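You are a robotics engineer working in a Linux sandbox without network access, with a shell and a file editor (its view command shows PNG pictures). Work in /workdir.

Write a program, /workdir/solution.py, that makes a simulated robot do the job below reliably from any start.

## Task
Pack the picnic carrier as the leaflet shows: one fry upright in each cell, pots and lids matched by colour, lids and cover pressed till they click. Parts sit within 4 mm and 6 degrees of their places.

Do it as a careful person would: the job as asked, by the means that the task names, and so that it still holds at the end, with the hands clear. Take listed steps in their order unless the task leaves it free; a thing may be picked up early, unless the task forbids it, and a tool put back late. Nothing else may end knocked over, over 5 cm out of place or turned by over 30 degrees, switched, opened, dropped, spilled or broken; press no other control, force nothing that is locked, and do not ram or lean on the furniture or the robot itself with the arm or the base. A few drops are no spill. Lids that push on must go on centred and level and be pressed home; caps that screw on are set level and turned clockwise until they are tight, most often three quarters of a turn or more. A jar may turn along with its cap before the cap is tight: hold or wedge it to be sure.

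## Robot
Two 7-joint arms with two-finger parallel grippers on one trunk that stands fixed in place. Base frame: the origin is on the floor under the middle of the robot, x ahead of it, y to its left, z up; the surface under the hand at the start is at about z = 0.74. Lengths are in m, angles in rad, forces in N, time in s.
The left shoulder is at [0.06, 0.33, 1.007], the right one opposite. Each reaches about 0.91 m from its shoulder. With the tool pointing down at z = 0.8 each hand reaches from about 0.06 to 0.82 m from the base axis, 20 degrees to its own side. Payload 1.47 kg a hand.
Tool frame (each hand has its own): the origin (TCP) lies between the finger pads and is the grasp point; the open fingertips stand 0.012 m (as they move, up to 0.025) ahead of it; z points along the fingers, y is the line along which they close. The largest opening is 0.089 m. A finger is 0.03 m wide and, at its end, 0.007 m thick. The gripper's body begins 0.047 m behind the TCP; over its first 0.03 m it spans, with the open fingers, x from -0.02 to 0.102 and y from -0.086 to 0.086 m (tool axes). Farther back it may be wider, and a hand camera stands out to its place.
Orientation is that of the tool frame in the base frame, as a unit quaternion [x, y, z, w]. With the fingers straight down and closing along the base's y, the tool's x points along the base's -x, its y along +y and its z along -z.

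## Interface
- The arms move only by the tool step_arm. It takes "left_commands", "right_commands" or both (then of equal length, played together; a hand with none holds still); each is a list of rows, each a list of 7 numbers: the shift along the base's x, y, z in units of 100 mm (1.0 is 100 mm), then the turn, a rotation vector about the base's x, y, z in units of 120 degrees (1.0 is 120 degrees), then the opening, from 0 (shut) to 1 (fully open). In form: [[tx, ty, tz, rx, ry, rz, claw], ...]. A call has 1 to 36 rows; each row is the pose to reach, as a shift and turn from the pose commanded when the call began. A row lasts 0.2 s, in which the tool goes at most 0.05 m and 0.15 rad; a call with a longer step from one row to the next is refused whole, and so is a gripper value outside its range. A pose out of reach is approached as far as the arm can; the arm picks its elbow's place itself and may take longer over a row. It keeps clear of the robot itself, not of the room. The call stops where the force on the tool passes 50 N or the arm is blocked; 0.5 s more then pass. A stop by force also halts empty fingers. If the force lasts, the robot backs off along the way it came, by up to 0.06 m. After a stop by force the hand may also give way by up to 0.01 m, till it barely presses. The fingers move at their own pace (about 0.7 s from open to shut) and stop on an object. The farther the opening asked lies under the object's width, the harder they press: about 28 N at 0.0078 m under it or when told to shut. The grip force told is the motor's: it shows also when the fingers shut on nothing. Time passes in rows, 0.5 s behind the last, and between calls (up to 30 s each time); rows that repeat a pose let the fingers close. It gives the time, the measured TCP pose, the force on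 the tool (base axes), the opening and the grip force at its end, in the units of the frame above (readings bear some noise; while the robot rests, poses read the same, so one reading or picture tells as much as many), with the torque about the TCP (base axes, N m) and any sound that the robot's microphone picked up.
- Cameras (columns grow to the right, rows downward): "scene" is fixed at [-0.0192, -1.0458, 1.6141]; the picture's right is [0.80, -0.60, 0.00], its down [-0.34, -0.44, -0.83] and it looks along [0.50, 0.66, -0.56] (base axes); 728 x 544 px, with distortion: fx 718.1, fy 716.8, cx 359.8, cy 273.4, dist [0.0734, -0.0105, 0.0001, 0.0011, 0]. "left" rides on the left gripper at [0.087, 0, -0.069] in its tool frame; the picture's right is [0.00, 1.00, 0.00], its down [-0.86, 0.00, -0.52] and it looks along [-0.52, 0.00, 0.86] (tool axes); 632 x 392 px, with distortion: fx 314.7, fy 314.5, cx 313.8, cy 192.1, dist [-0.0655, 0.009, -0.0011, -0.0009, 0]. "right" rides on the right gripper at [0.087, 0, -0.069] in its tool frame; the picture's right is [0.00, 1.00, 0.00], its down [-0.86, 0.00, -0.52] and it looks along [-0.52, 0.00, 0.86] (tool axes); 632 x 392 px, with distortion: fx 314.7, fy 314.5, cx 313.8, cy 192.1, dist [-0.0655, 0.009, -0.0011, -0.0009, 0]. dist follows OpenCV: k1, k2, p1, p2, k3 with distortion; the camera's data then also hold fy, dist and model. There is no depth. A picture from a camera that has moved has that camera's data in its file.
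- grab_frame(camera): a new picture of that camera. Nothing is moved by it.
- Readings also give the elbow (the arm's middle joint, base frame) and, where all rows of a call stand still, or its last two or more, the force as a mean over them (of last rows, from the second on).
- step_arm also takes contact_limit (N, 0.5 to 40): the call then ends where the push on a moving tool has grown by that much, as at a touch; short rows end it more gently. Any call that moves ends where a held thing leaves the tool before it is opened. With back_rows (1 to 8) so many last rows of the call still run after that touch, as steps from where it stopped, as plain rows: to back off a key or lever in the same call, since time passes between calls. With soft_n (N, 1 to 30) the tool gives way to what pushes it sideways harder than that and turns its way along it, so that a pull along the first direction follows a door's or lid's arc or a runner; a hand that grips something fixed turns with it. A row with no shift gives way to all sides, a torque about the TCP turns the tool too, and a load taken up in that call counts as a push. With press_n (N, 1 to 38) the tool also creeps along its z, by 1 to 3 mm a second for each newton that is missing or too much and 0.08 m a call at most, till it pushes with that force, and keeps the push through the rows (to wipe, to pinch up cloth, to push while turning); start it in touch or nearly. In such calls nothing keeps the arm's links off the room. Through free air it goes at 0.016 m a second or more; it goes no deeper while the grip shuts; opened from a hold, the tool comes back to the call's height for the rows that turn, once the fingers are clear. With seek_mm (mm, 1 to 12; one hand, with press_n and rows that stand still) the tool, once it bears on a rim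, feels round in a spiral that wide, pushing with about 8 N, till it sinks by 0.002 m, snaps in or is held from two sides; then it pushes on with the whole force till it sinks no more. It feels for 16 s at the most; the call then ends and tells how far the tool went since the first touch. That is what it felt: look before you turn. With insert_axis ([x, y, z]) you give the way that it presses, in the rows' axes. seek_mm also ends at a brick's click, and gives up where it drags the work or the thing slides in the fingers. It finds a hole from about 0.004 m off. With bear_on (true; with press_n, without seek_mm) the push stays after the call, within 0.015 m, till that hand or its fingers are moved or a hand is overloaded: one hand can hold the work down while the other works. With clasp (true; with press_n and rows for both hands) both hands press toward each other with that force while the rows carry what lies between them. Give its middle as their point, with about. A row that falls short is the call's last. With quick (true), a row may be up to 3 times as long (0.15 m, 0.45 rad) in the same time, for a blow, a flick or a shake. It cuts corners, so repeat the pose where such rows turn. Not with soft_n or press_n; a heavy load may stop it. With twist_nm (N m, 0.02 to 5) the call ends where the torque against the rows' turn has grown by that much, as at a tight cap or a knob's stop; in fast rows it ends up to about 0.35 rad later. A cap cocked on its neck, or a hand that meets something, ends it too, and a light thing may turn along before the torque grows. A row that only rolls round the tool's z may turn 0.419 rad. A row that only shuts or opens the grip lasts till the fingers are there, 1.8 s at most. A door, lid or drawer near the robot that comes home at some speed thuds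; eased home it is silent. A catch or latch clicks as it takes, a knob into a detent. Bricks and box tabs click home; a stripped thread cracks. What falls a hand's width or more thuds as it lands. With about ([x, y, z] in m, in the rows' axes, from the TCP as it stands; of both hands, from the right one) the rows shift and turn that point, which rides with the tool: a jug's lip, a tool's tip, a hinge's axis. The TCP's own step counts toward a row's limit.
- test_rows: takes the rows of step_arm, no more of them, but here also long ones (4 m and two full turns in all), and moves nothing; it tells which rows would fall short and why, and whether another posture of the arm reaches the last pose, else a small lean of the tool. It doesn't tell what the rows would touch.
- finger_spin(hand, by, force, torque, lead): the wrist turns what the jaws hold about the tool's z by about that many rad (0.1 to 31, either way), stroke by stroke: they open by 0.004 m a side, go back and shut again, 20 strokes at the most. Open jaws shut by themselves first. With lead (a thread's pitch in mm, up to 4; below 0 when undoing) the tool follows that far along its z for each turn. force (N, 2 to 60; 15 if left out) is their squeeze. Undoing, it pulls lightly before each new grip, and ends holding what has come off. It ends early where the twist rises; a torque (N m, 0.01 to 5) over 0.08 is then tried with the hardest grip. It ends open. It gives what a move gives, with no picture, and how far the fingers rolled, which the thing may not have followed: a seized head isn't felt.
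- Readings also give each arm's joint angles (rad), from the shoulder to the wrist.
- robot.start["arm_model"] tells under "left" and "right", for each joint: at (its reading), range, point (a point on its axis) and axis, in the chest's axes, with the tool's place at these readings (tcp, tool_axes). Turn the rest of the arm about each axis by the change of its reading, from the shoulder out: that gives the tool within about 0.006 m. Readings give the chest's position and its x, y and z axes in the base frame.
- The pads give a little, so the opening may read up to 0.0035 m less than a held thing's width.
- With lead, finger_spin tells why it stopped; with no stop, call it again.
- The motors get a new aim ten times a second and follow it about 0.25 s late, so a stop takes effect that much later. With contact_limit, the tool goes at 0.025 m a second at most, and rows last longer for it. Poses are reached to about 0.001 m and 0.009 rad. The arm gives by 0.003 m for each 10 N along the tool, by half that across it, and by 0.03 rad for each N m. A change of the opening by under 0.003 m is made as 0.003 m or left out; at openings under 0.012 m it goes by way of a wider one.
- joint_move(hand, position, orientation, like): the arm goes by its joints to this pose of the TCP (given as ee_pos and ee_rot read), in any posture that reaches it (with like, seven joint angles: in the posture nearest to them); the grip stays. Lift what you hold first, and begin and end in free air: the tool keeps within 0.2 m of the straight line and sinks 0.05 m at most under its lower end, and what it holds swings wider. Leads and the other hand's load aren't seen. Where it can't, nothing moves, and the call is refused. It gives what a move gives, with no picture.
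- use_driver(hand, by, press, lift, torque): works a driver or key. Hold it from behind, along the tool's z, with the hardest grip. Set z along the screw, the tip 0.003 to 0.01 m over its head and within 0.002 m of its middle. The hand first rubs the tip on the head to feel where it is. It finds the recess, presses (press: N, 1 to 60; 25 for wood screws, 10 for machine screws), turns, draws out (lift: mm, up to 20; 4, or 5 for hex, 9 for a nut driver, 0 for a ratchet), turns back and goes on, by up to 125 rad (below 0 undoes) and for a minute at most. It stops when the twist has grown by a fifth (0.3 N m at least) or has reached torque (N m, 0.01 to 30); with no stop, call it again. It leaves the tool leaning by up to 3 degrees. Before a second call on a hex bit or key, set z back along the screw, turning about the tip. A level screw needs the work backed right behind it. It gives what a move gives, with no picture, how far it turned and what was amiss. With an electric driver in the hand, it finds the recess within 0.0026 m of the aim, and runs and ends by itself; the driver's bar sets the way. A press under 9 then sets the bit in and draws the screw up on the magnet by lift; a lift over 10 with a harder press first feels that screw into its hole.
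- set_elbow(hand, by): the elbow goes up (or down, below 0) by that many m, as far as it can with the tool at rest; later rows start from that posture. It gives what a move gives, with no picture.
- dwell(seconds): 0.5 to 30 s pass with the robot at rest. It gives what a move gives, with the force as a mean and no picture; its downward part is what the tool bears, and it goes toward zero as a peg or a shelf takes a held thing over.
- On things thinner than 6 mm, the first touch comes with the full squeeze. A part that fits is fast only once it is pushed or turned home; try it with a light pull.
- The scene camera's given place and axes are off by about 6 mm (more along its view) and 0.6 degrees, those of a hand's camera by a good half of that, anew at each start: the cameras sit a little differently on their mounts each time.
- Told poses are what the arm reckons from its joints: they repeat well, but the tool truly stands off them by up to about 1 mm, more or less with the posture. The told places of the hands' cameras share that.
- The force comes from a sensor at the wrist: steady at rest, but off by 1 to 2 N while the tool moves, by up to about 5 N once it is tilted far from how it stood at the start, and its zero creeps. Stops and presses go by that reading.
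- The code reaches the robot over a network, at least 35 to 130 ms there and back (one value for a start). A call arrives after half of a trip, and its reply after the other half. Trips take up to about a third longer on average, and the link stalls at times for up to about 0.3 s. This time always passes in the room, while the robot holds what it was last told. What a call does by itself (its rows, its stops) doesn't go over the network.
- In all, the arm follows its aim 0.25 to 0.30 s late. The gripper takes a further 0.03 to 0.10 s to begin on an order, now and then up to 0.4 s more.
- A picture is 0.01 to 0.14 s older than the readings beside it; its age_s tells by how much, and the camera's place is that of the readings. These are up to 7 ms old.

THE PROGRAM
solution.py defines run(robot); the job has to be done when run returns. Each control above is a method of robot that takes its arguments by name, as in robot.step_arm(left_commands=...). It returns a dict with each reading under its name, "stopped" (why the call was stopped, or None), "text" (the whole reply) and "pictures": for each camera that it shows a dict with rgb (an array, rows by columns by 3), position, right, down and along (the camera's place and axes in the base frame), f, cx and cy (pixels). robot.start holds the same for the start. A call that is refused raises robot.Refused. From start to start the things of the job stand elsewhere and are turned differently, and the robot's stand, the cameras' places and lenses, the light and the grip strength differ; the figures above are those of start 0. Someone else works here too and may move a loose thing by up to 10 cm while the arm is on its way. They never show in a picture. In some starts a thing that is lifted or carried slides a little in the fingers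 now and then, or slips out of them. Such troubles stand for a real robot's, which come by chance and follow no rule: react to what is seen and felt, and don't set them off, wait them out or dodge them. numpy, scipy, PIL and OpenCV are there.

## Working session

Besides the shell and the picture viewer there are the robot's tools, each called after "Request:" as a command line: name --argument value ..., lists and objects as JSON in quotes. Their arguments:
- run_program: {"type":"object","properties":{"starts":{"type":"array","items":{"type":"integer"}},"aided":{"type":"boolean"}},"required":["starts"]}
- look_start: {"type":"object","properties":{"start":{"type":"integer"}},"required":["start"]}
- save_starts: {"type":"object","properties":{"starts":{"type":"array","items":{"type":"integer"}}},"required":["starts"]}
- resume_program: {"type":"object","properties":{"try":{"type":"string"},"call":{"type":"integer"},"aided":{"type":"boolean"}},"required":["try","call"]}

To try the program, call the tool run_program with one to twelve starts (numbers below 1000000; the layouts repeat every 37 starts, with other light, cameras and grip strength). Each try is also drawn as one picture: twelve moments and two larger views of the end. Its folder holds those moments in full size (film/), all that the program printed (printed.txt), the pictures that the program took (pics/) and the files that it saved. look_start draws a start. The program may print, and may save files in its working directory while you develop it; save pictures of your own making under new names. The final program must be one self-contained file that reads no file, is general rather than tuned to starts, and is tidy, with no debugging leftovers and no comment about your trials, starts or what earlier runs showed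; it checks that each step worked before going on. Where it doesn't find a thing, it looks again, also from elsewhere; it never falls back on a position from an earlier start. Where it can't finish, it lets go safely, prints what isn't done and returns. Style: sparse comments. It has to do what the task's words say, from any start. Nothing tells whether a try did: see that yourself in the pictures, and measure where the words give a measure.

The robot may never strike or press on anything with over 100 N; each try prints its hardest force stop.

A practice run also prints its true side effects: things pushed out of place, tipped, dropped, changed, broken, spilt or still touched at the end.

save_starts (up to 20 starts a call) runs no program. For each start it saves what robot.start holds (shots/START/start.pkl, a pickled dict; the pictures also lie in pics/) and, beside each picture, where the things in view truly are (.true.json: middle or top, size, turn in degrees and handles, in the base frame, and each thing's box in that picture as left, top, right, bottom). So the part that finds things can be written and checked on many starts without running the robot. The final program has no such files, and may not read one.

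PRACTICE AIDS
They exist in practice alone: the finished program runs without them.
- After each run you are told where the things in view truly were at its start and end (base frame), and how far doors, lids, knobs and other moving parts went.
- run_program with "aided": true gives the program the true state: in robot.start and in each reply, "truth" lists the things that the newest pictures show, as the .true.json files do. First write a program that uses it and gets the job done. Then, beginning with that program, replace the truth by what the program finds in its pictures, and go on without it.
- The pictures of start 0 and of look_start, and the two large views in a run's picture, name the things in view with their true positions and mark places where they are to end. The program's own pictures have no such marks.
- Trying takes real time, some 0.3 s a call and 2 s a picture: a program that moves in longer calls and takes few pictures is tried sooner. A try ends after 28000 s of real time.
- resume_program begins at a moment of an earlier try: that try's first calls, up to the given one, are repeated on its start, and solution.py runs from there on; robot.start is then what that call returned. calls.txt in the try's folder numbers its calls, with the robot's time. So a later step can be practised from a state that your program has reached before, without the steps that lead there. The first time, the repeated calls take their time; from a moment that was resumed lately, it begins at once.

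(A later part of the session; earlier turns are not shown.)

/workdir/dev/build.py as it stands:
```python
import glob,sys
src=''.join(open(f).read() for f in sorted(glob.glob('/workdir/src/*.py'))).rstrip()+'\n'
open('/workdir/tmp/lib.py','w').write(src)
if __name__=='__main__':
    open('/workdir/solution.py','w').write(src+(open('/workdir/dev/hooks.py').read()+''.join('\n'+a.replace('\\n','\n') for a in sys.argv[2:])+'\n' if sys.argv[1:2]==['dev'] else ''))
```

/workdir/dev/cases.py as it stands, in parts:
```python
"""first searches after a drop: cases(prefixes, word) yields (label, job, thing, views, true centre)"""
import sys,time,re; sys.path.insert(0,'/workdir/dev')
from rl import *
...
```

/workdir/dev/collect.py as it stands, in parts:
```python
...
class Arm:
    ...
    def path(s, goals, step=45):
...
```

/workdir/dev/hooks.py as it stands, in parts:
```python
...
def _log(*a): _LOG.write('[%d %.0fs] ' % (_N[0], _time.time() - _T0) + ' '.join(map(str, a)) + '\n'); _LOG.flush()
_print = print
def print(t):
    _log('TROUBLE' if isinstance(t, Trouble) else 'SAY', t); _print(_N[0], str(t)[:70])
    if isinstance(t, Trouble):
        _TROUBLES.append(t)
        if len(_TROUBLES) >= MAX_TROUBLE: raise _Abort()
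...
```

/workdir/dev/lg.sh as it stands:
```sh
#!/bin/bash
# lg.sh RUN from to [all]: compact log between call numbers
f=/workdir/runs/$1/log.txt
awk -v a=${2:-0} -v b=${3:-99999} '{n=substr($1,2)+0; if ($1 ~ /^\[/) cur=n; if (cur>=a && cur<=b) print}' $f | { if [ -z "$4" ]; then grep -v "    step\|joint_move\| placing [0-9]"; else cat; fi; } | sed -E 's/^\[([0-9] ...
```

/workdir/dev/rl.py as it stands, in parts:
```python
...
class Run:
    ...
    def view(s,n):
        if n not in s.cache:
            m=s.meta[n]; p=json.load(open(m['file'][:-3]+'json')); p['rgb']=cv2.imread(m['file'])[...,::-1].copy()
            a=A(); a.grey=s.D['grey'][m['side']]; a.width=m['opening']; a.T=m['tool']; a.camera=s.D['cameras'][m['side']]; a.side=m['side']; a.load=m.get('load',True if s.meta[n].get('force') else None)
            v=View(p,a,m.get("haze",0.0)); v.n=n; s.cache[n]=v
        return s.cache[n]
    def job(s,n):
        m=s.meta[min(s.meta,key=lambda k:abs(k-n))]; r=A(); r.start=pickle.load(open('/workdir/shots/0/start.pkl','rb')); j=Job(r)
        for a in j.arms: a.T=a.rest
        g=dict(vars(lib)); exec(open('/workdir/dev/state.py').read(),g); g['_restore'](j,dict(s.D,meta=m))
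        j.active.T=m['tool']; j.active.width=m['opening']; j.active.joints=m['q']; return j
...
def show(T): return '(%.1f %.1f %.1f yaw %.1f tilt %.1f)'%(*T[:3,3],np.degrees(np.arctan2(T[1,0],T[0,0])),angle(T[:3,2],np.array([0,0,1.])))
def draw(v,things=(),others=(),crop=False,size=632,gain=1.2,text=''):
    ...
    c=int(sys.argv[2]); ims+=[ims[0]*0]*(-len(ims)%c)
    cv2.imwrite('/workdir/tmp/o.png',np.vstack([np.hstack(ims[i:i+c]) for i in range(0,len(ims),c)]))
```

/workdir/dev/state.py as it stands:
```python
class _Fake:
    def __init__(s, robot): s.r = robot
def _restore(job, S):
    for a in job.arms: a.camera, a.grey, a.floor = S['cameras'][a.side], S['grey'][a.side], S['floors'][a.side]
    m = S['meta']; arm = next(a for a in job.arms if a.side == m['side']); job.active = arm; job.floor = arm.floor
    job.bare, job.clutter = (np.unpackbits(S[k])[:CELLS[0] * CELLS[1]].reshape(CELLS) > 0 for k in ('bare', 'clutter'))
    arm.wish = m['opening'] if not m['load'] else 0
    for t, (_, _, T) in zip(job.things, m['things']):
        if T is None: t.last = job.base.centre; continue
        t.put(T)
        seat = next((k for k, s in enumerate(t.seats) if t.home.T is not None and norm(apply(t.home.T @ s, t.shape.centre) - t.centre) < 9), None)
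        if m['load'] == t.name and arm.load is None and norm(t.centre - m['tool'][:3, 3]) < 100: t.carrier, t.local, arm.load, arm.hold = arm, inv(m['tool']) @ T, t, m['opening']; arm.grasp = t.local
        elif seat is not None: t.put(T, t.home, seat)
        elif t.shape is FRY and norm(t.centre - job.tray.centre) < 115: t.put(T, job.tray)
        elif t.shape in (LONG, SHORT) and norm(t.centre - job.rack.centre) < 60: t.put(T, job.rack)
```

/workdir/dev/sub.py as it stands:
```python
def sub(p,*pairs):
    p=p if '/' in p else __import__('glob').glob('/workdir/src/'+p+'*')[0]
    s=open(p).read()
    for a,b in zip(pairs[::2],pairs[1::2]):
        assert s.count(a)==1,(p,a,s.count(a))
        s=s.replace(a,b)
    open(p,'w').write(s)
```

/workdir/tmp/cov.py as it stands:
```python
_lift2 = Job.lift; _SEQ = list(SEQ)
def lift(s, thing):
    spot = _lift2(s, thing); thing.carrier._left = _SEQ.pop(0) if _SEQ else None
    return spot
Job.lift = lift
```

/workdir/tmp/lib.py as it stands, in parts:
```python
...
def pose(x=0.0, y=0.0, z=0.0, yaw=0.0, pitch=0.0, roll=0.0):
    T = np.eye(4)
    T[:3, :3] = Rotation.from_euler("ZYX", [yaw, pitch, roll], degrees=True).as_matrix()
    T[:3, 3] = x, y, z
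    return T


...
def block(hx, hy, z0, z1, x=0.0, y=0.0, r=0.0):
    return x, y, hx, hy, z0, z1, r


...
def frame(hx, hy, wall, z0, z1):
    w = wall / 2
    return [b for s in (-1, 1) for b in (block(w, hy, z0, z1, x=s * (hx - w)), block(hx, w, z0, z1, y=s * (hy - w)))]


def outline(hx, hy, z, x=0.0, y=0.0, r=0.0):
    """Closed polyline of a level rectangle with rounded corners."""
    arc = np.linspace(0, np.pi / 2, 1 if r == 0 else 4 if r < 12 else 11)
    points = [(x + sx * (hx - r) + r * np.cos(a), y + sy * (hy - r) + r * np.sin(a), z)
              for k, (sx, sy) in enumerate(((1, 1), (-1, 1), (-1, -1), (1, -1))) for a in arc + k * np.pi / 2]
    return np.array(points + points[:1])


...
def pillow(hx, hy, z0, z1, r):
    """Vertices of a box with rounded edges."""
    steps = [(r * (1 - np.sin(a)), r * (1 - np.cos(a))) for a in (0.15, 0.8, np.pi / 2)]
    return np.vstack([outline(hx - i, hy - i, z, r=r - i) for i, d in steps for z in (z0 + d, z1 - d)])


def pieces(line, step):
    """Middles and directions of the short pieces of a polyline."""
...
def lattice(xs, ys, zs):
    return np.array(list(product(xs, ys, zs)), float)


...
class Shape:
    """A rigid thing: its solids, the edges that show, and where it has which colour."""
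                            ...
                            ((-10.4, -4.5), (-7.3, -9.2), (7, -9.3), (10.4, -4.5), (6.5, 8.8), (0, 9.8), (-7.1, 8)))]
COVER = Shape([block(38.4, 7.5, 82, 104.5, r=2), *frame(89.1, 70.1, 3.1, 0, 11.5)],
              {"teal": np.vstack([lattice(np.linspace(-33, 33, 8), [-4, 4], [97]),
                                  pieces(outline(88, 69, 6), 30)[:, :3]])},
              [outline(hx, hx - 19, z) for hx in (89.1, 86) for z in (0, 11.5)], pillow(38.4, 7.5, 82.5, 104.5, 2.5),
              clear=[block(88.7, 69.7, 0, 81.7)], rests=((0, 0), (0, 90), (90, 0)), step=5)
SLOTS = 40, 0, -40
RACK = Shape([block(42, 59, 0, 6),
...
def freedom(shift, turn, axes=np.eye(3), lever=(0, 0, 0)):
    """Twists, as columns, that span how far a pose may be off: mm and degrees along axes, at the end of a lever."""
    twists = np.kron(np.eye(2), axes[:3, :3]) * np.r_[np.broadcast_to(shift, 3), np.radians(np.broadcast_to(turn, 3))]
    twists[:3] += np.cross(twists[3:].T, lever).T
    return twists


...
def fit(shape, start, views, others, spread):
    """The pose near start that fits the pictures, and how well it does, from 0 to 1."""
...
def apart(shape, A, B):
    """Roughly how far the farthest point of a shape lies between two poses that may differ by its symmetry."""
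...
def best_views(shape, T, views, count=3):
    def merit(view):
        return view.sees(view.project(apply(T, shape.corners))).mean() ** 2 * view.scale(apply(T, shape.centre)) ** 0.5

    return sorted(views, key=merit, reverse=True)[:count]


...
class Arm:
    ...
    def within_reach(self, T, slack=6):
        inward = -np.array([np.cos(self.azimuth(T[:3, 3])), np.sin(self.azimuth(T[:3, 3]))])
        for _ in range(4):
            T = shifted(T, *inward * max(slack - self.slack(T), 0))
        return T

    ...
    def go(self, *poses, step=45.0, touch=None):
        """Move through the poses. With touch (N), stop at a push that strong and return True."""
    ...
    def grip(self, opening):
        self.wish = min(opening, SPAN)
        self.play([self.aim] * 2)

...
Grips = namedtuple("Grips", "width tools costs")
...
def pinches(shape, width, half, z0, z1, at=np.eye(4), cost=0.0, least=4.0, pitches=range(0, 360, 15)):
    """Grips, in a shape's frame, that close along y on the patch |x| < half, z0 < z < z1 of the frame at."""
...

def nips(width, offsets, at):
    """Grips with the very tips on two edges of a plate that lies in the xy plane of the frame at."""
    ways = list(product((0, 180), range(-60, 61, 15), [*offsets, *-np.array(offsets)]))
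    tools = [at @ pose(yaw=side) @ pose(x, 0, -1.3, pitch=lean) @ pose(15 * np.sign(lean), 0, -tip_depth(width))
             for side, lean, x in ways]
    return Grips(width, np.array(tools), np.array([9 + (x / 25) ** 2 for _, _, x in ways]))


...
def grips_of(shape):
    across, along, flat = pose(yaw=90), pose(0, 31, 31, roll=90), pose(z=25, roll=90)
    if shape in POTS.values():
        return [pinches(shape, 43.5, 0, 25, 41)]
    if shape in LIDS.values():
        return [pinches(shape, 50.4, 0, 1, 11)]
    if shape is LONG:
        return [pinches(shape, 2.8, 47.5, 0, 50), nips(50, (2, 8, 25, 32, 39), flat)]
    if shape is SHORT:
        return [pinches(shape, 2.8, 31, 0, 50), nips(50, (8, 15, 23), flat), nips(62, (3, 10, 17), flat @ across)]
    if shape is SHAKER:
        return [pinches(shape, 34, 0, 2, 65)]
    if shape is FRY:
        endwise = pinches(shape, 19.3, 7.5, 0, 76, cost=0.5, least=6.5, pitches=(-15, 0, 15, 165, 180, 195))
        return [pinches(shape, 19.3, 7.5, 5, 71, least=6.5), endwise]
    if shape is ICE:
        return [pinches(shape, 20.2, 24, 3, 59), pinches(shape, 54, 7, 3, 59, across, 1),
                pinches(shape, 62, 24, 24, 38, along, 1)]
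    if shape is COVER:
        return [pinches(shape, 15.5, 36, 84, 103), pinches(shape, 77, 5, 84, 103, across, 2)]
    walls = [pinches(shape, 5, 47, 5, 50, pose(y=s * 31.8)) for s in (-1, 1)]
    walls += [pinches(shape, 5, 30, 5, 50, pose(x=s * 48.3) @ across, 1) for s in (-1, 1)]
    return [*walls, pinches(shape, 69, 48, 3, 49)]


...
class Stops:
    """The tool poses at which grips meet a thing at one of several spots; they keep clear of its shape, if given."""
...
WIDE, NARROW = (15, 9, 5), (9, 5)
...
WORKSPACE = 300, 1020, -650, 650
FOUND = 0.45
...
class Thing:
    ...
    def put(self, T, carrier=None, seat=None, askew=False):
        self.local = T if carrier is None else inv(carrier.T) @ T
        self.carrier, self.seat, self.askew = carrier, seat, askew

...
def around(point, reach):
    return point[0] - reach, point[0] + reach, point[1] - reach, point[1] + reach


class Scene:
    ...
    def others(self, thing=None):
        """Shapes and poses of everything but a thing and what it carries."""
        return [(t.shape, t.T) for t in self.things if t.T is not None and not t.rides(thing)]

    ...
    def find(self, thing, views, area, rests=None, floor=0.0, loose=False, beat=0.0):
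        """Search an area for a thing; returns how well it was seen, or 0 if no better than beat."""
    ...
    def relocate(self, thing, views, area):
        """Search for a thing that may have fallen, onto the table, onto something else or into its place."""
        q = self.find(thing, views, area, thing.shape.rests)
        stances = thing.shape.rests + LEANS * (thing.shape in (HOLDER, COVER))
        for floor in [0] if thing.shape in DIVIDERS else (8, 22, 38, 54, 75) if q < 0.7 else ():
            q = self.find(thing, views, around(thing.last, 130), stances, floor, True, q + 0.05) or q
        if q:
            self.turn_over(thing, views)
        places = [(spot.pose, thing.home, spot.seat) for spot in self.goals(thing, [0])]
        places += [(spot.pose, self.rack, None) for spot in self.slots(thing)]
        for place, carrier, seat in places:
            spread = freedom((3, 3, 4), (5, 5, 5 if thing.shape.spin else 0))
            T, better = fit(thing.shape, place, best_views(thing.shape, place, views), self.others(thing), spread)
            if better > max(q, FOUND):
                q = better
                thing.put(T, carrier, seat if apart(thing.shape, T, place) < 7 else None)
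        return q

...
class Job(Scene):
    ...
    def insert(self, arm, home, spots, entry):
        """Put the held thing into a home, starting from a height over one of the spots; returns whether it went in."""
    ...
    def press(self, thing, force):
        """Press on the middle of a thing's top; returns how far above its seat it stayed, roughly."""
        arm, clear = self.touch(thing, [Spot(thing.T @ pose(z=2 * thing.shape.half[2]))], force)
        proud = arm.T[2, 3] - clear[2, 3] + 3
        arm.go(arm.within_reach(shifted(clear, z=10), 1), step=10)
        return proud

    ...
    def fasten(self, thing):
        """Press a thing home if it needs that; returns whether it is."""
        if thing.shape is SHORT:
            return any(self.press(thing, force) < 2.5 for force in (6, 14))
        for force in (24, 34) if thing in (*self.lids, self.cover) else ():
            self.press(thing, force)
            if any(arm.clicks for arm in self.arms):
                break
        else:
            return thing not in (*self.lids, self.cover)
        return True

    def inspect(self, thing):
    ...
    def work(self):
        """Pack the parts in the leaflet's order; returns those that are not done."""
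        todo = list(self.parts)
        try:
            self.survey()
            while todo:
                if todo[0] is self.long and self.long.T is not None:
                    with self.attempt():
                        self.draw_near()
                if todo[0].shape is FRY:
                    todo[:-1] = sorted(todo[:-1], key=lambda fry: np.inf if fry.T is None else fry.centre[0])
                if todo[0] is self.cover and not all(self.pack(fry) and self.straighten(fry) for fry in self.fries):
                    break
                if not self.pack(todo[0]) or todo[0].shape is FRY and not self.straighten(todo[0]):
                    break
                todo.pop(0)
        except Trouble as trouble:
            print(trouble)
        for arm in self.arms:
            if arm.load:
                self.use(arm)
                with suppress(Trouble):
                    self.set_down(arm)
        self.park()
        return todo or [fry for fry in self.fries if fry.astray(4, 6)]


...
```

```bash
cd /workdir && cp -r src tmp/src_bak2 && cat > tmp/e1.py <<'EOF'
import sys; sys.path.insert(0,'/workdir/dev')
from sub import sub
sub('10', '''COVER = Shape([block(38.4, 7.5, 82, 104.5, r=2), *frame(89.1, 70.1, 3.1, 0, 11.5)],
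              {"teal": np.vstack([lattice(np.linspace(-33, 33, 8), [-4, 4], [97]),
                                  pieces(outline(88, 69, 6), 30)[:, :3]])},
              [outline(hx, hx - 19, z) for hx in (89.1, 86) for z in (0, 11.5)], pillow(38.4, 7.5, 82.5, 104.5, 2.5),
              clear=[block(88.7, 69.7, 0, 81.7)], rests=((0, 0), (0, 90), (90, 0)), step=5)
''', '''HANDLE = Shape([block(38.4, 7.5, 82, 104.5, r=2)], {"teal": lattice(np.linspace(-33, 33, 8), [-4, 4], [97])},
               hull=pillow(38.4, 7.5, 82.5, 104.5, 2.5))
COVER = Shape([*HANDLE.solids, *frame(89.1, 70.1, 3.1, 0, 11.5)],
              {"teal": np.vstack([HANDLE.paint["teal"], pieces(outline(88, 69, 6), 30)[:, :3]])},
              [outline(hx, hx - 19, z) for hx in (89.1, 86) for z in (0, 11.5)], HANDLE.hull,
              clear=[*frame(88.7, 69.7, 2.7, 0, 81.7), block(88.7, 69.7, 79, 81.7)],
              rests=((0, 0), (0, 90), (90, 0), (0, 160)))
''')
sub('40', '''    if shape is COVER:
        return [pinches(shape, 15.5, 36, 84, 103), pinches(shape, 77, 5, 84, 103, across, 2)]
    walls = [pinches(shape, 5, 47, 5, 50, pose(y=s * 31.8)) for s in (-1, 1)]
    walls += [pinches(shape, 5, 30, 5, 50, pose(x=s * 48.3) @ across, 1) for s in (-1, 1)]
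    return [*walls, pinches(shape, 69, 48, 3, 49)]
''', '''    if shape is COVER:
        return [pinches(shape, 15.5, 36, 84, 103), pinches(shape, 77, 5, 84, 103, across, 2),
                *walls(shape, 3, 87.5, 68.5, 0, 30)]
    return [*walls(shape, 5, 48.3, 31.8, 5, 50), pinches(shape, 69, 48, 3, 49)]
''', '''def nips(''', '''def walls(shape, width, hx, hy, z0, z1):
    """Grips on each of the four walls of a box."""
    return [pinches(shape, width, half - 1.5, z0, z1, pose(yaw=yaw) @ pose(y=out), yaw % 180 / 90)
            for yaw, half, out in ((0, hx, hy), (180, hx, hy), (90, hy, hx), (270, hy, hx))]


def nips(''')
sub('50', '''        for place, carrier, seat in places:
            spread = freedom((3, 3, 4), (5, 5, 5 if thing.shape.spin else 0))
            T, better = fit(thing.shape, place, best_views(thing.shape, place, views), self.others(thing), spread)
            if better > max(q, FOUND):
                q = better
                thing.put(T, carrier, seat if apart(thing.shape, T, place) < 7 else None)
''', '''        # The rim of the base looks like that of a seated cover.
        shape = HANDLE if thing is self.cover else thing.shape
        for place, carrier, seat in places:
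            spread = freedom((3, 3, 4), (5, 5, 5 if shape.spin else 0))
            T, better = fit(shape, place, best_views(shape, place, views), self.others(thing), spread)
            if better > max(q, FOUND):
                q = better
                thing.put(T, carrier, seat if apart(shape, T, place) < 7 else None)
''')
sub('60', '''        for force in (24, 34) if thing in (*self.lids, self.cover) else ():
            self.press(thing, force)
            if any(arm.clicks for arm in self.arms):
                break
        else:
            return thing not in (*self.lids, self.cover)
        return True
''', '''        if thing not in (*self.lids, self.cover):
            return True
        for force in 24, 34:
            if self.press(thing, force) < -20 or any(arm.clicks for arm in self.arms):
                break
        return any(arm.clicks for arm in self.arms)
''')
EOF
python tmp/e1.py && grep -h "press 24\|press 34" runs/030_*/log.txt | awk '{print $4, $6}' | sort -k2 -n | awk '{printf "%s:%s ", $1,$2}'; echo; python dev/build.py dev && python dev/cases.py 031 cover
```

```text
24:-2.2 24:-1.6 24:-1.2 24:-1.2 24:-1.1 24:-0.7 24:-0.7 24:-0.6 24:-0.6 24:-0.6 24:-0.6 24:-0.5 24:-0.5 24:-0.5 24:-0.5 24:-0.4 24:-0.2 24:-0.1 24:-0.1 24:-0.1 24:-0.0 24:0.1 24:0.1 24:0.1 24:0.2 24:0.2 24:0.2 24:0.3 24:0.3 24:0.4 24:0.4 24:0.7 24:0.8 24:1.2 24:1.2 24:1.3 24:1.4 24:1.7 24:1.7 24:1.8 24:2.0 24:2.3 24:2.9 24:3.4 
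031_start153:532 cover q 0.00    45s
```

```bash
cd /workdir && sed -i 's/self.press(thing, force) < -20 or/self.press(thing, force) < -8 or/' src/60_job.py && cat > tmp/c1.py <<'EOF'
import sys,time; sys.path.insert(0,'/workdir/dev')
from rl import *
R=Run('031_start153'); ns=sorted(R.meta); print(ns[:30])
j=R.job(532); t=j.cover; t.last=np.array([600.,-100,800])
sw=[R.view(n) for n in ns if 533<n<=561]; ci=[R.view(n) for n in ns if 561<n<=570]
ims=[]
for views,area in ((sw,WORKSPACE),(ci,around((662,-257),190))):
    t.put(None); t0=time.time(); q=j.find(t,views,area,t.shape.rests); print(q, show(t.T) if q else t.glimpse, time.time()-t0)
    t.put(None); t0=time.time(); q=j.relocate(t,views,area); print(q, show(t.T) if q else t.glimpse, t.seat, time.time()-t0)
    if q: ims+=[draw(v,[(t.shape,t.T)],j.others(t),size=480) for v in best_views(t.shape,t.T,views)]
if ims: cv2.imwrite('/workdir/tmp/o.png',np.vstack([np.hstack(ims[i:i+3]) for i in range(0,len(ims),3)]))
EOF
python tmp/c1.py
```

```text
[514, 526, 529, 532, 537, 540, 543, 546, 550, 553, 556, 559, 564, 567, 570, 584, 587, 590, 595, 598, 601, 604, 609, 612, 615, 618, 623, 626, 629, 633]
0.6966727782385028 (677.3 -293.7 841.1 yaw -157.6 tilt 160.0) 4.6373255252838135
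0.6961755458054876 (677.3 -293.6 841.1 yaw -157.8 tilt 160.0) None 51.45461440086365
0.5989574347541958 (676.8 -293.7 841.1 yaw -157.3 tilt 160.0) 3.769613742828369
0.600128890786073 (676.7 -293.7 841.0 yaw -157.2 tilt 160.0) None 39.47347950935364
```

```bash
cd /workdir && python dev/res.py 030_start153 512 'MAX_TROUBLE=6; SEQ=[17]' tmp/cov.py 'def AFTER(s): s.fries = []'
```

```text
resume at call 511 right None
```

Request:
resume_program --try "030_start153" --call 511 --aided true

```text
start 153: the program ran to its end; ended at 1092 s after 49 calls; force stops 0; side effects: none; picture: runs/032_start153/film.png
truly, at the start (base frame, m): carrier base middle [0.523, 0.013, 0.754], turned 19.0 degrees; mayonnaise pot middle [0.646, -0.154, 0.761], turned -72.0 degrees; horseradish pot middle [0.557, -0.277, 0.761], turned -35.0 degrees; mustard pot middle [0.58, -0.172, 0.761], turned -94.0 degrees; ice pack middle [0.459, 0.31, 0.771], turned 1.0 degrees; parmesan shaker middle [0.671, 0.012, 0.773], turned -22.0 degrees; fry holder middle [0.455, 0.178, 0.765], turned -94.0 degrees; long divider middle [0.648, 0.201, 0.771], turned -92.0 degrees; short divider middle [0.608, 0.203, 0.771], turned -92.0 degrees; short divider middle [0.568, 0.204, 0.771], turned -92.0 degrees; zucchini fry middle [0.643, 0.41, 0.762], turned -94.0 degrees; zucchini fry middle [0.638, 0.369, 0.762], turned -101.0 degrees; zucchini fry middle [0.631, 0.319, 0.762], turned -95.0 degrees; zucchini fry middle [0.751, 0.399, 0.762], turned -99.0 degrees; zucchini fry middle [0.744, 0.35, 0.762], turned -93.0 degrees; zucchini fry middle [0.739, 0.307, 0.762], turned -97.0 degrees
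truly, at the end (base frame, m): carrier base middle [0.53, 0.019, 0.754], turned 19.0 degrees; mustard pot middle [0.57, 0.072, 0.767], turned -75.0 degrees; ice pack middle [0.583, 0.033, 0.777], turned 19.0 degrees; parmesan shaker middle [0.593, -0.001, 0.779], turned -19.0 degrees; zucchini fry middle [0.484, -0.041, 0.788], turned 104.0 degrees; zucchini fry middle [0.515, -0.033, 0.788], turned -160.0 degrees; zucchini fry middle [0.545, -0.02, 0.788], turned -73.0 degrees; yellow pot lid middle [0.57, 0.072, 0.786], turned -32.0 degrees; carrier cover middle [0.53, 0.019, 0.809], turned -161.0 degrees; mixer knob middle [0.49, 0.527, 0.766], turned -90.0 degrees; drive gear middle [0.568, 0.553, 0.778], turned -90.0 degrees
521 the cover left the fingers
560 the carrier is packed
```

```bash
cd /workdir && dev/lg.sh 032_start153 500 720 | cut -c1-190 | head -70
```

```text
511 DRAWN base (528.8 17.9 739.7 yaw 18.7 tilt 0.0)
511 STRAIGHT True astray False
511 STRAIGHT True astray False
511 STRAIGHT True astray False
511 STRAIGHT True astray False
511 STRAIGHT True astray False
511 STRAIGHT True astray False
511 PACK cover (683.5 -360.4 740.0 yaw 95.1 tilt 0.0)
511 plan right cost 2.1 w 16 pick[0.0 lean -0 bear 98 slack 93 open 30] place[0.3 lean 0 bear -18 slack 129 open 24 seat 0 drop 2]
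514 refit COVER q 0.59 d [-0.3 -0.3 0] err [0.2 0.3 -0.4]
514 plan right cost 2.1 w 16 pick[0.0 lean -0 bear 98 slack 93 open 30] place[0.3 lean 0 bear -18 slack 129 open 24 seat 0 drop 2]
517 descend short 0.1
518 took w 15.9 q [0.1 0.6 -0.2 1.5 0.2 1 -1.8]
519 INJECT cover row 17
521 TROUBLE the cover left the fingers
522 RECOVER cover
532 refit BASE q 0.68 d [0.3 0.3 -0.1] err [0.1 0.1 0.3]
532 search COVER 3 10 q 0.14 (542.8 -92.2 840.9 yaw 19.7 tilt 160.0)
532 search COVER 3 34 q 0.72 (528.9 -76.8 784.2 yaw 19.6 tilt 38.7)
532 search COVER 3 34 q 0.35 (521.1 -54.8 802.7 yaw 21.0 tilt 35.3)
532 search COVER 3 34 q 0.19 (525.0 -42.7 848.9 yaw 15.4 tilt 84.3)
532 search COVER 3 34 q 0.25 (516.6 -46.7 868.7 yaw 19.8 tilt 96.0)
532 search COVER 3 34 q 0.24 (523.9 -33.4 884.0 yaw 15.1 tilt 101.1)
532 RECOVERED (528.9 -76.8 784.2 yaw 19.6 tilt 38.7)
532 plan right cost 5.2 w 77 pick[0.6 lean 24 bear 88 slack 184 open 89] place[0.3 lean -15 bear 72 slack 108 open 86 seat 0 drop 2]
536 refit COVER q 0.70 d [0.4 0.2 0] err [0.3 0.7 0]
536 refit COVER q 0.70 d [0 0 0] err [0.3 0.7 0]
536 plan right cost 5.2 w 77 pick[0.6 lean 24 bear 88 slack 184 open 89] place[0.3 lean -15 bear 72 slack 108 open 86 seat 0 drop 2]
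539 descend short -0.0
540 took w 80.0 q [0.3 0.3 -0.1 1.9 0.5 1 -2]
545 grip COVER q 0.71 d [-0.7 0 -0.8] 
545 refit BASE q 0.61 d [0 0.4 0] err [0.1 0.5 0.4]
546 descend short -0.7
548 grip COVER q 0.26 d [-0.8 0 -0.8] r [0 0.3 0] 
548 grip COVER q 0.20 d [-2.3 0 0] 
548 refit BASE q 0.59 d [0 0 -0.1] err [0.1 0.5 0.3]
549 descend short 2.2
550 insert True
554 descend short 28.1
555 press 24 proud 1.1 clicks [0, 1]
558 refit BASE q 0.67 d [1.1 0.6 0] err [0.2 0.1 0.4]
558 refit COVER q 0.70 d [0.3 -0.1 0] 
558 inspect cover 1.00 local (0.3 -0.2 16.0 yaw -179.8 tilt 0.0) 
558 PACKED cover True
560 SAY the carrier is packed
560 END
```

```bash
cd /workdir && sed -n '520,528p' runs/031_start153/calls.txt | cut -c1-100; python dev/res.py 031_start153 526 'MAX_TROUBLE=6' 'def AFTER(s): s.fries = []; s.cover.last = np.array([620., -150, 800])'
```

```text
520 984.8 s step_arm
521 986.0 s step_arm
522 987.6 s step_arm
523 991.9 s step_arm
524 993.5 s step_arm
525 994.6 s dwell
526 994.6 s grab_frame
527 999.5 s step_arm
528 1000.5 s dwell
resume at call 525 right None
```

Request:
resume_program --try "031_start153" --call 525 --aided true

```text
start 153: the program ran to its end; ended at 2119 s after 185 calls; force stops 0; side effects: none; picture: runs/033_start153/film.png
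truly, at the start (base frame, m): carrier base middle [0.523, 0.013, 0.754], turned 19.0 degrees; mayonnaise pot middle [0.646, -0.154, 0.761], turned -72.0 degrees; horseradish pot middle [0.557, -0.277, 0.761], turned -35.0 degrees; mustard pot middle [0.58, -0.172, 0.761], turned -94.0 degrees; ice pack middle [0.459, 0.31, 0.771], turned 1.0 degrees; parmesan shaker middle [0.671, 0.012, 0.773], turned -22.0 degrees; fry holder middle [0.455, 0.178, 0.765], turned -94.0 degrees; long divider middle [0.648, 0.201, 0.771], turned -92.0 degrees; short divider middle [0.608, 0.203, 0.771], turned -92.0 degrees; short divider middle [0.568, 0.204, 0.771], turned -92.0 degrees; zucchini fry middle [0.643, 0.41, 0.762], turned -94.0 degrees; zucchini fry middle [0.638, 0.369, 0.762], turned -101.0 degrees; zucchini fry middle [0.631, 0.319, 0.762], turned -95.0 degrees; zucchini fry middle [0.751, 0.399, 0.762], turned -99.0 degrees; zucchini fry middle [0.744, 0.35, 0.762], turned -93.0 degrees; zucchini fry middle [0.739, 0.307, 0.762], turned -97.0 degrees
truly, at the end (base frame, m): carrier base middle [0.529, 0.019, 0.754], turned 19.0 degrees; mustard pot middle [0.569, 0.071, 0.767], turned -75.0 degrees; ice pack middle [0.582, 0.034, 0.777], turned 19.0 degrees; parmesan shaker middle [0.593, -0.002, 0.779], turned -18.0 degrees; fry holder middle [0.508, -0.016, 0.771], turned -161.0 degrees; zucchini fry middle [0.482, -0.043, 0.788], turned 106.0 degrees; zucchini fry middle [0.512, -0.032, 0.788], turned -161.0 degrees; zucchini fry middle [0.544, -0.022, 0.788], turned -72.0 degrees; yellow pot lid middle [0.569, 0.071, 0.786], turned -32.0 degrees; carrier cover middle [0.57, -0.27, 0.792], turned 134.0 degrees; mixer knob middle [0.49, 0.527, 0.766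], turned -90.0 degrees; drive gear middle [0.568, 0.553, 0.778], turned -90.0 degrees
710 not done: cover
```

```bash
cd /workdir && dev/lg.sh 033_start153 500 720 | grep -v "refit\|search" | cut -c1-210 | head -70
```

```text
525 DRAWN base (528.8 17.9 739.7 yaw 18.7 tilt 0.0)
525 STRAIGHT True astray False
525 STRAIGHT True astray False
525 STRAIGHT True astray False
525 STRAIGHT True astray False
525 STRAIGHT True astray False
525 STRAIGHT True astray False
525 PACK cover None
525 RECOVER cover
535 RECOVERED (676.8 -293.8 841.9 yaw -157.5 tilt 158.6)
535 plan right cost 4.0 w 3 pick[0.5 lean -6 bear -69 slack 172 open 18] place[0.3 lean -5 bear 3 slack 175 open 13 seat None drop 0.0] PARK (587.9 -270.0 841.2 yaw 90.0 
536 test: right hand would fall short: row 13, 14, 15, 16, 17, 18 (row 13: joint 7 at its end (1 is at the shoulder); short by 0.003 m and 1.361 rad; another posture of t
537 test: right hand would fall short: row 25, 26, 27, 28, 29, 30 (row 25: joint 7 at its end (1 is at the shoulder); short by 0.002 m and 1.379 rad; another posture of t
537 plan right cost 5.9 w 3 pick[1.1 lean 24 bear -72 slack 217 open 18] place[0.9 lean 25 bear 4 slack 335 open 13 seat None drop 0.0] PARK (587.9 -280.0 841.2 yaw 90.0 
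538 test: right hand would fall short: row 15, 16, 17, 18, 19 (row 15: joint 7 at its end (1 is at the shoulder); short by 0.002 m and 1.03 rad; another posture of the ar
539 test: right hand would fall short: row 29, 30, 31, 32, 33 (row 29: joint 7 at its end (1 is at the shoulder); short by 0.001 m and 1.03 rad; another posture of the ar
539 plan right cost 4.5 w 3 pick[0.1 lean -9 bear 104 slack 33 open 18] place[0.5 lean -10 bear 121 slack 163 open 13 seat None drop 0.0] PARK (582.6 -282.6 841.2 yaw -13
543 plan right cost 4.6 w 3 pick[0.1 lean -9 bear 104 slack 34 open 18] place[0.6 lean -10 bear -95 slack 288 open 13 seat None drop 0.0] PARK (570.0 -252.1 841.2 yaw 0.0
544 test: right hand would fall short: row 19, 20, 21 (row 19: joint 7 at its end (1 is at the shoulder); short by 0.003 m and 0.873 rad; another posture of the arm reach
545 plan right cost 4.5 w 3 pick[0.1 lean -9 bear 104 slack 34 open 18] place[0.5 lean -10 bear 122 slack 166 open 13 seat None drop 0.0] PARK (582.6 -292.6 841.2 yaw -13
548 descend short 0.2
549 took w 3.6 q [0.3 0.9 -0.1 1 -0.1 1.2 -1.8]
553 descend short 7.5
554 plan right cost 4.1 w 3 pick[0.5 lean 5 bear 124 slack 119 open 18] place[0.3 lean 5 bear 3 slack 228 open 13 seat None drop 0.0] PARK (552.1 -270.0 841.2 yaw 90.0 ti
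559 plan right cost 3.9 w 3 pick[0.5 lean 5 bear 124 slack 118 open 18] place[0.1 lean 5 bear 85 slack 118 open 13 seat None drop 0.0] PARK (570.0 -297.9 841.2 yaw 180.0 
562 descend short -1.0
563 took w 3.2 q [0.2 0.5 0 1.6 0.1 1 -2.2]
567 descend short 6.6
568 plan right cost 3.9 w 3 pick[0.0 lean 5 bear 85 slack 118 open 18] place[0.6 lean 5 bear 124 slack 119 open 13 seat None drop 0.0] PARK (582.6 -292.6 841.2 yaw -135.0
573 plan right cost 3.8 w 3 pick[0.4 lean 20 bear 87 slack 120 open 18] place[0.5 lean -20 bear 82 slack 98 open 13 seat None drop 0.0] PARK (570.0 -252.1 841.2 yaw -180.
576 descend short 0.2
577 took w 3.2 q [0 0.6 -0.1 1.6 0.5 1 -1.9]
581 descend short 9.0
582 plan right cost 3.8 w 3 pick[0.4 lean -20 bear 83 slack 99 open 18] place[0.5 lean 20 bear 47 slack 218 open 13 seat None drop 0.0] PARK (557.4 -282.6 841.2 yaw 135.0
587 plan right cost 3.5 w 3 pick[0.0 lean -5 bear 84 slack 110 open 18] place[0.2 lean -5 bear 3 slack 175 open 13 seat None drop 0.0] PARK (587.9 -270.0 841.2 yaw 90.0 t
590 descend short -0.2
591 took w 3.6 q [0.3 0.6 -0.2 1.6 0 1 -1.5]
595 descend short 7.6
596 plan right cost 3.9 w 3 pick[0.4 lean -20 bear 3 slack 92 open 18] place[0.6 lean 20 bear 47 slack 214 open 13 seat None drop 0.0] PARK (557.4 -282.6 841.2 yaw 135.0 
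601 plan right cost 4.0 w 3 pick[0.5 lean -20 bear 3 slack 92 open 18] place[0.7 lean 20 bear 86 slack 120 open 13 seat None drop 0.0] PARK (570.0 -287.9 841.2 yaw 180.0 
604 descend short 0.1
605 took w 3.2 q [0.3 0.7 -0.5 1.5 0.3 1.4 -0.2]
609 descend short 7.3
610 plan right cost 3.4 w 3 pick[0.0 lean 5 bear 85 slack 118 open 18] place[0.1 lean 5 bear 47 slack 163 open 13 seat None drop 0.0] PARK (557.4 -292.6 841.2 yaw 135.0 t
615 plan right cost 3.5 w 3 pick[0.0 lean 5 bear 85 slack 117 open 18] place[0.2 lean 5 bear 3 slack 231 open 13 seat None drop 0.0] PARK (552.1 -270.0 841.2 yaw 90.0 til
618 descend short 0.1
619 took w 3.2 q [0.2 0.6 -0.1 1.6 0.2 1 -1.6]
623 descend short 6.6
624 plan right cost 3.8 w 3 pick[0.4 lean 20 bear 3 slack 308 open 18] place[0.6 lean -20 bear 44 slack 62 open 13 seat None drop 0.0] PARK (582.6 -257.4 841.2 yaw 135.0 
629 plan right cost 3.9 w 3 pick[0.4 lean 20 bear 3 slack 310 open 18] place[0.6 lean -20 bear -43 slack 182 open 13 seat None drop 0.0] PARK (582.6 -282.6 841.2 yaw 45.0
632 descend short 0.4
633 took w 3.2 q [0.4 0.1 -0.4 2.4 0.2 0.3 -0.2]
637 descend short 7.8
638 plan right cost 3.7 w 3 pick[0.4 lean -20 bear -43 slack 182 open 18] place[0.5 lean 20 bear -45 slack 337 open 13 seat None drop 0.0] PARK (557.4 -267.4 841.2 yaw 45
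643 plan right cost 3.8 w 3 pick[0.5 lean -20 bear -43 slack 186 open 18] place[0.5 lean 20 bear -46 slack 341 open 13 seat None drop 0.0] PARK (557.4 -267.4 841.2 yaw 45
646 descend short 0.0
647 took w 3.2 q [0.3 0.4 -0.5 1.9 0.4 1.2 0.4]
651 descend short 8.6
652 plan right cost 4.0 w 3 pick[0.4 lean 20 bear -46 slack 341 open 18] place[0.7 lean -20 bear 44 slack 66 open 13 seat None drop 0.0] PARK (582.6 -257.4 841.2 yaw 135.
657 plan right cost 3.9 w 3 pick[0.5 lean 20 bear -46 slack 343 open 18] place[0.6 lean -20 bear 3 slack 97 open 13 seat None drop 0.0] PARK (587.9 -270.0 841.2 yaw 90.0 
660 descend short 0.2
661 took w 3.2 q [0.4 -0.1 -0.3 2.5 -0.6 0.5 1.4]
665 descend short 7.6
666 plan right cost 4.0 w 3 pick[0.4 lean -20 bear 3 slack 92 open 18] place[0.7 lean 20 bear 86 slack 120 open 13 seat None drop 0.0] PARK (570.0 -287.9 841.2 yaw 180.0 
671 plan right cost 3.9 w 3 pick[0.5 lean -20 bear 3 slack 91 open 18] place[0.6 lean 20 bear 47 slack 214 open 13 seat None drop 0.0] PARK (557.4 -282.6 841.2 yaw 135.0 
674 descend short -0.1
675 took w 3.2 q [0.2 0.7 -0.3 1.5 0.2 1.4 -0.2]
679 descend short 7.0
680 plan right cost 3.8 w 3 pick[0.4 lean 20 bear 47 slack 214 open 18] place[0.5 lean -20 bear 82 slack 98 open 13 seat None drop 0.0] PARK (570.0 -252.1 841.2 yaw -180.
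685 plan right cost 3.5 w 3 pick[0.0 lean 5 bear 46 slack 164 open 18] place[0.1 lean 5 bear 4 slack 231 open 13 seat None drop 0.0] PARK (552.1 -280.0 841.2 yaw 90.0 til
```

```bash
cd /workdir && cat > tmp/e1.py <<'EOF'
import sys; sys.path.insert(0,'/workdir/dev')
from sub import sub
sub('40', '''        place = Stops(arm, shape, Grips(grips.width, grips.tools[usable], None), goals, relief, NARROW)
''', '''        held = Grips(grips.width, grips.tools[usable], None)
        place = Stops(arm, None if shape is COVER else shape, held, goals, relief, NARROW)
''')
sub('60', '''        arm.grip(opening)

    def set_down''', '''        arm.grip(opening)
        if thing is self.cover:
            arm.go(arm.within_reach(arm.T @ pose(z=-35), 1), step=12)

    def set_down''')
EOF
python tmp/e1.py; python dev/res.py 031_start153 526 'MAX_TROUBLE=4' 'def AFTER(s): s.fries = []; s.cover.last = np.array([620., -150, 800])'
```

```text
resume at call 525 right None
```

Request:
resume_program --try "031_start153" --call 525 --aided true

```text
start 153: the program ran to its end; ended at 1161 s after 53 calls; force stops 0; side effects: none; picture: runs/034_start153/film.png
truly, at the start (base frame, m): carrier base middle [0.523, 0.013, 0.754], turned 19.0 degrees; mayonnaise pot middle [0.646, -0.154, 0.761], turned -72.0 degrees; horseradish pot middle [0.557, -0.277, 0.761], turned -35.0 degrees; mustard pot middle [0.58, -0.172, 0.761], turned -94.0 degrees; ice pack middle [0.459, 0.31, 0.771], turned 1.0 degrees; parmesan shaker middle [0.671, 0.012, 0.773], turned -22.0 degrees; fry holder middle [0.455, 0.178, 0.765], turned -94.0 degrees; long divider middle [0.648, 0.201, 0.771], turned -92.0 degrees; short divider middle [0.608, 0.203, 0.771], turned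 -92.0 degrees; short divider middle [0.568, 0.204, 0.771], turned -92.0 degrees; zucchini fry middle [0.643, 0.41, 0.762], turned -94.0 degrees; zucchini fry middle [0.638, 0.369, 0.762], turned -101.0 degrees; zucchini fry middle [0.631, 0.319, 0.762], turned -95.0 degrees; zucchini fry middle [0.751, 0.399, 0.762], turned -99.0 degrees; zucchini fry middle [0.744, 0.35, 0.762], turned -93.0 degrees; zucchini fry middle [0.739, 0.307, 0.762], turned -97.0 degrees
truly, at the end (base frame, m): carrier base middle [0.53, 0.02, 0.754], turned 19.0 degrees; mustard pot middle [0.571, 0.072, 0.767], turned -75.0 degrees; ice pack middle [0.583, 0.035, 0.777], turned 19.0 degrees; parmesan shaker middle [0.595, 0.0, 0.779], turned -18.0 degrees; zucchini fry middle [0.484, -0.042, 0.788], turned 106.0 degrees; zucchini fry middle [0.514, -0.031, 0.788], turned -161.0 degrees; zucchini fry middle [0.545, -0.02, 0.788], turned -72.0 degrees; yellow pot lid middle [0.571, 0.072, 0.786], turned -32.0 degrees; carrier cover middle [0.53, 0.02, 0.809], turned -161.0 degrees; mixer knob middle [0.49, 0.527, 0.766], turned -90.0 degrees; drive gear middle [0.568, 0.553, 0.778], turned -90.0 degrees
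578 the carrier is packed
```

```bash
cd /workdir && dev/lg.sh 034_start153 530 720 | grep -v "refit\|search" | cut -c1-210 | head -40
```

```text
535 RECOVERED (677.2 -293.8 841.9 yaw -157.3 tilt 158.6)
535 plan right cost 6.9 w 3 pick[0.6 lean -24 bear 103 slack 45 open 18] place[2.3 lean 45 bear 91 slack 95 open 13 seat None drop 0.0] PARK (570.0 -332.2 810.5 yaw 180.0
539 plan right cost 6.9 w 3 pick[0.6 lean -24 bear 103 slack 45 open 18] place[2.3 lean 45 bear 91 slack 95 open 13 seat None drop 0.0] PARK (570.0 -332.2 810.5 yaw 180.0
542 descend short 0.0
543 took w 3.2 q [0.4 0.9 -0.2 1.1 -0.3 1.1 -1.6]
547 descend short 5.7
549 plan right cost 9.9 w 77 pick[4.0 lean -60 bear 79 slack 114 open 89] place[1.1 lean 30 bear 73 slack 162 open 86 seat 0 drop 2]
555 plan right cost 9.9 w 77 pick[4.0 lean -60 bear 77 slack 107 open 89] place[1.0 lean 30 bear 73 slack 162 open 86 seat 0 drop 2]
558 descend short -0.5
559 took w 80.0 q [0.4 0.8 0.1 1.5 -0.9 1.6 -0.6]
563 grip COVER q 0.71 d [0.5 0.1 0.3] r [-0.2 -0.9 0] 
564 descend short -0.5
566 grip COVER q 0.69 d [0.4 0.1 0.4] r [-0.1 -0.8 0] 
566 grip COVER q 0.70 d [0.6 0.1 0.2] r [-0.1 -0.9 0] 
567 descend short 2.6
569 insert True
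572 descend short 28.0
573 press 24 proud 1.0 clicks [0, 1]
576 inspect cover 1.00 local (0.1 0.3 16.0 yaw -180.0 tilt 0.0) 
576 PACKED cover True
578 SAY the carrier is packed
578 END
```

View /workdir/runs/034_start153/film.png

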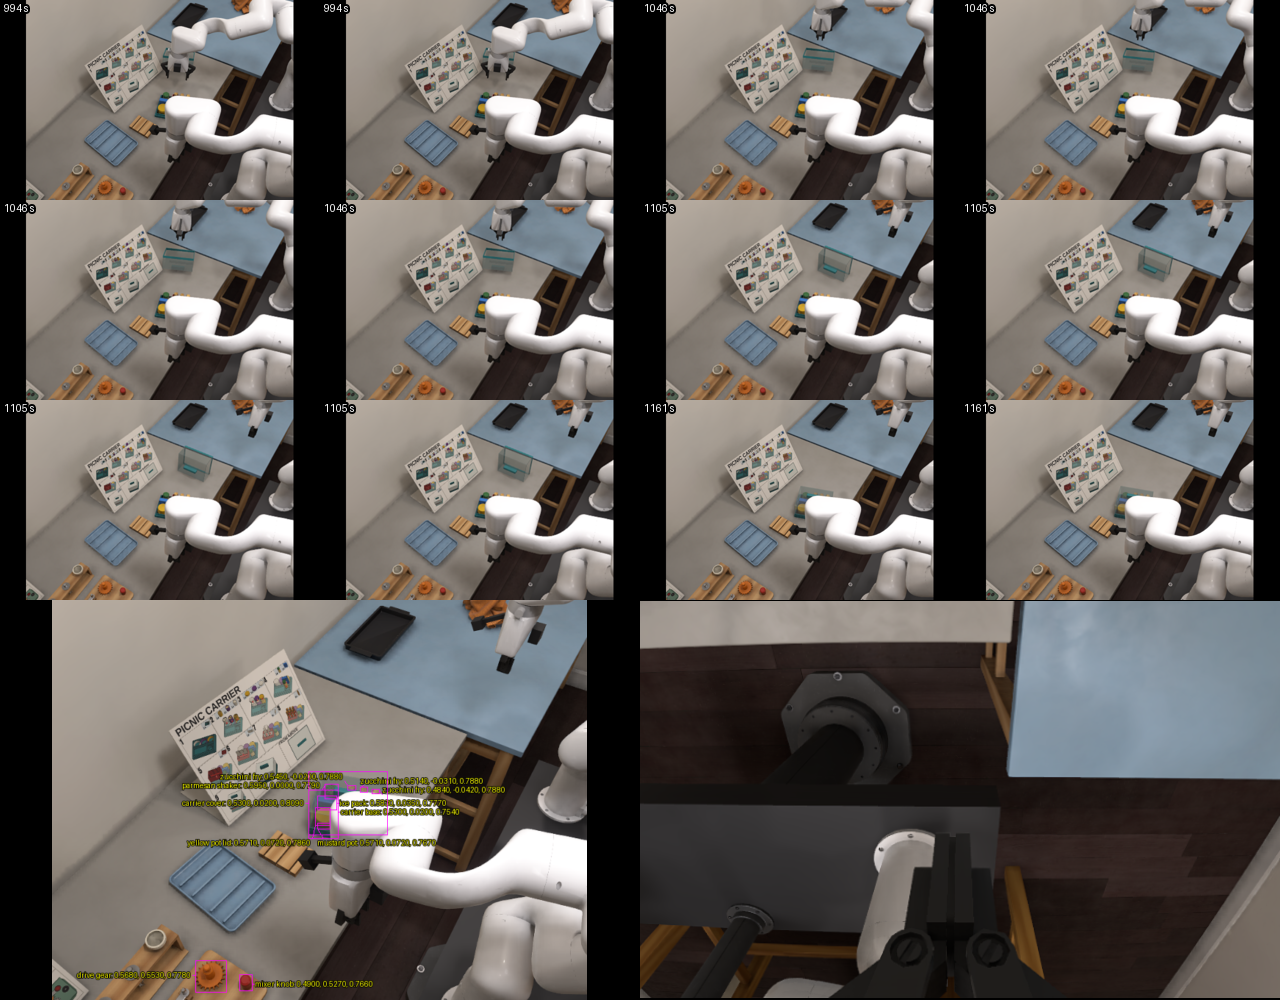

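```bash
cd /workdir && cat > tmp/e1.py <<'EOF'
import sys; sys.path.insert(0,'/workdir/dev')
from sub import sub
sub('60', '''                todo.pop(0)
        except Trouble as trouble:
''', '''                todo.pop(0)
        except Exception as trouble:
''')
sub('/workdir/dev/hooks.py', '''def print(t):
''', '''def print(t):
    if isinstance(t, Exception) and not isinstance(t, Trouble): _log(_tb.format_exc()); _print(_tb.format_exc()[-500:])
''')
EOF
python tmp/e1.py; python dev/build.py dev 'MAX_TROUBLE=14'
```

```text
(no output)
```

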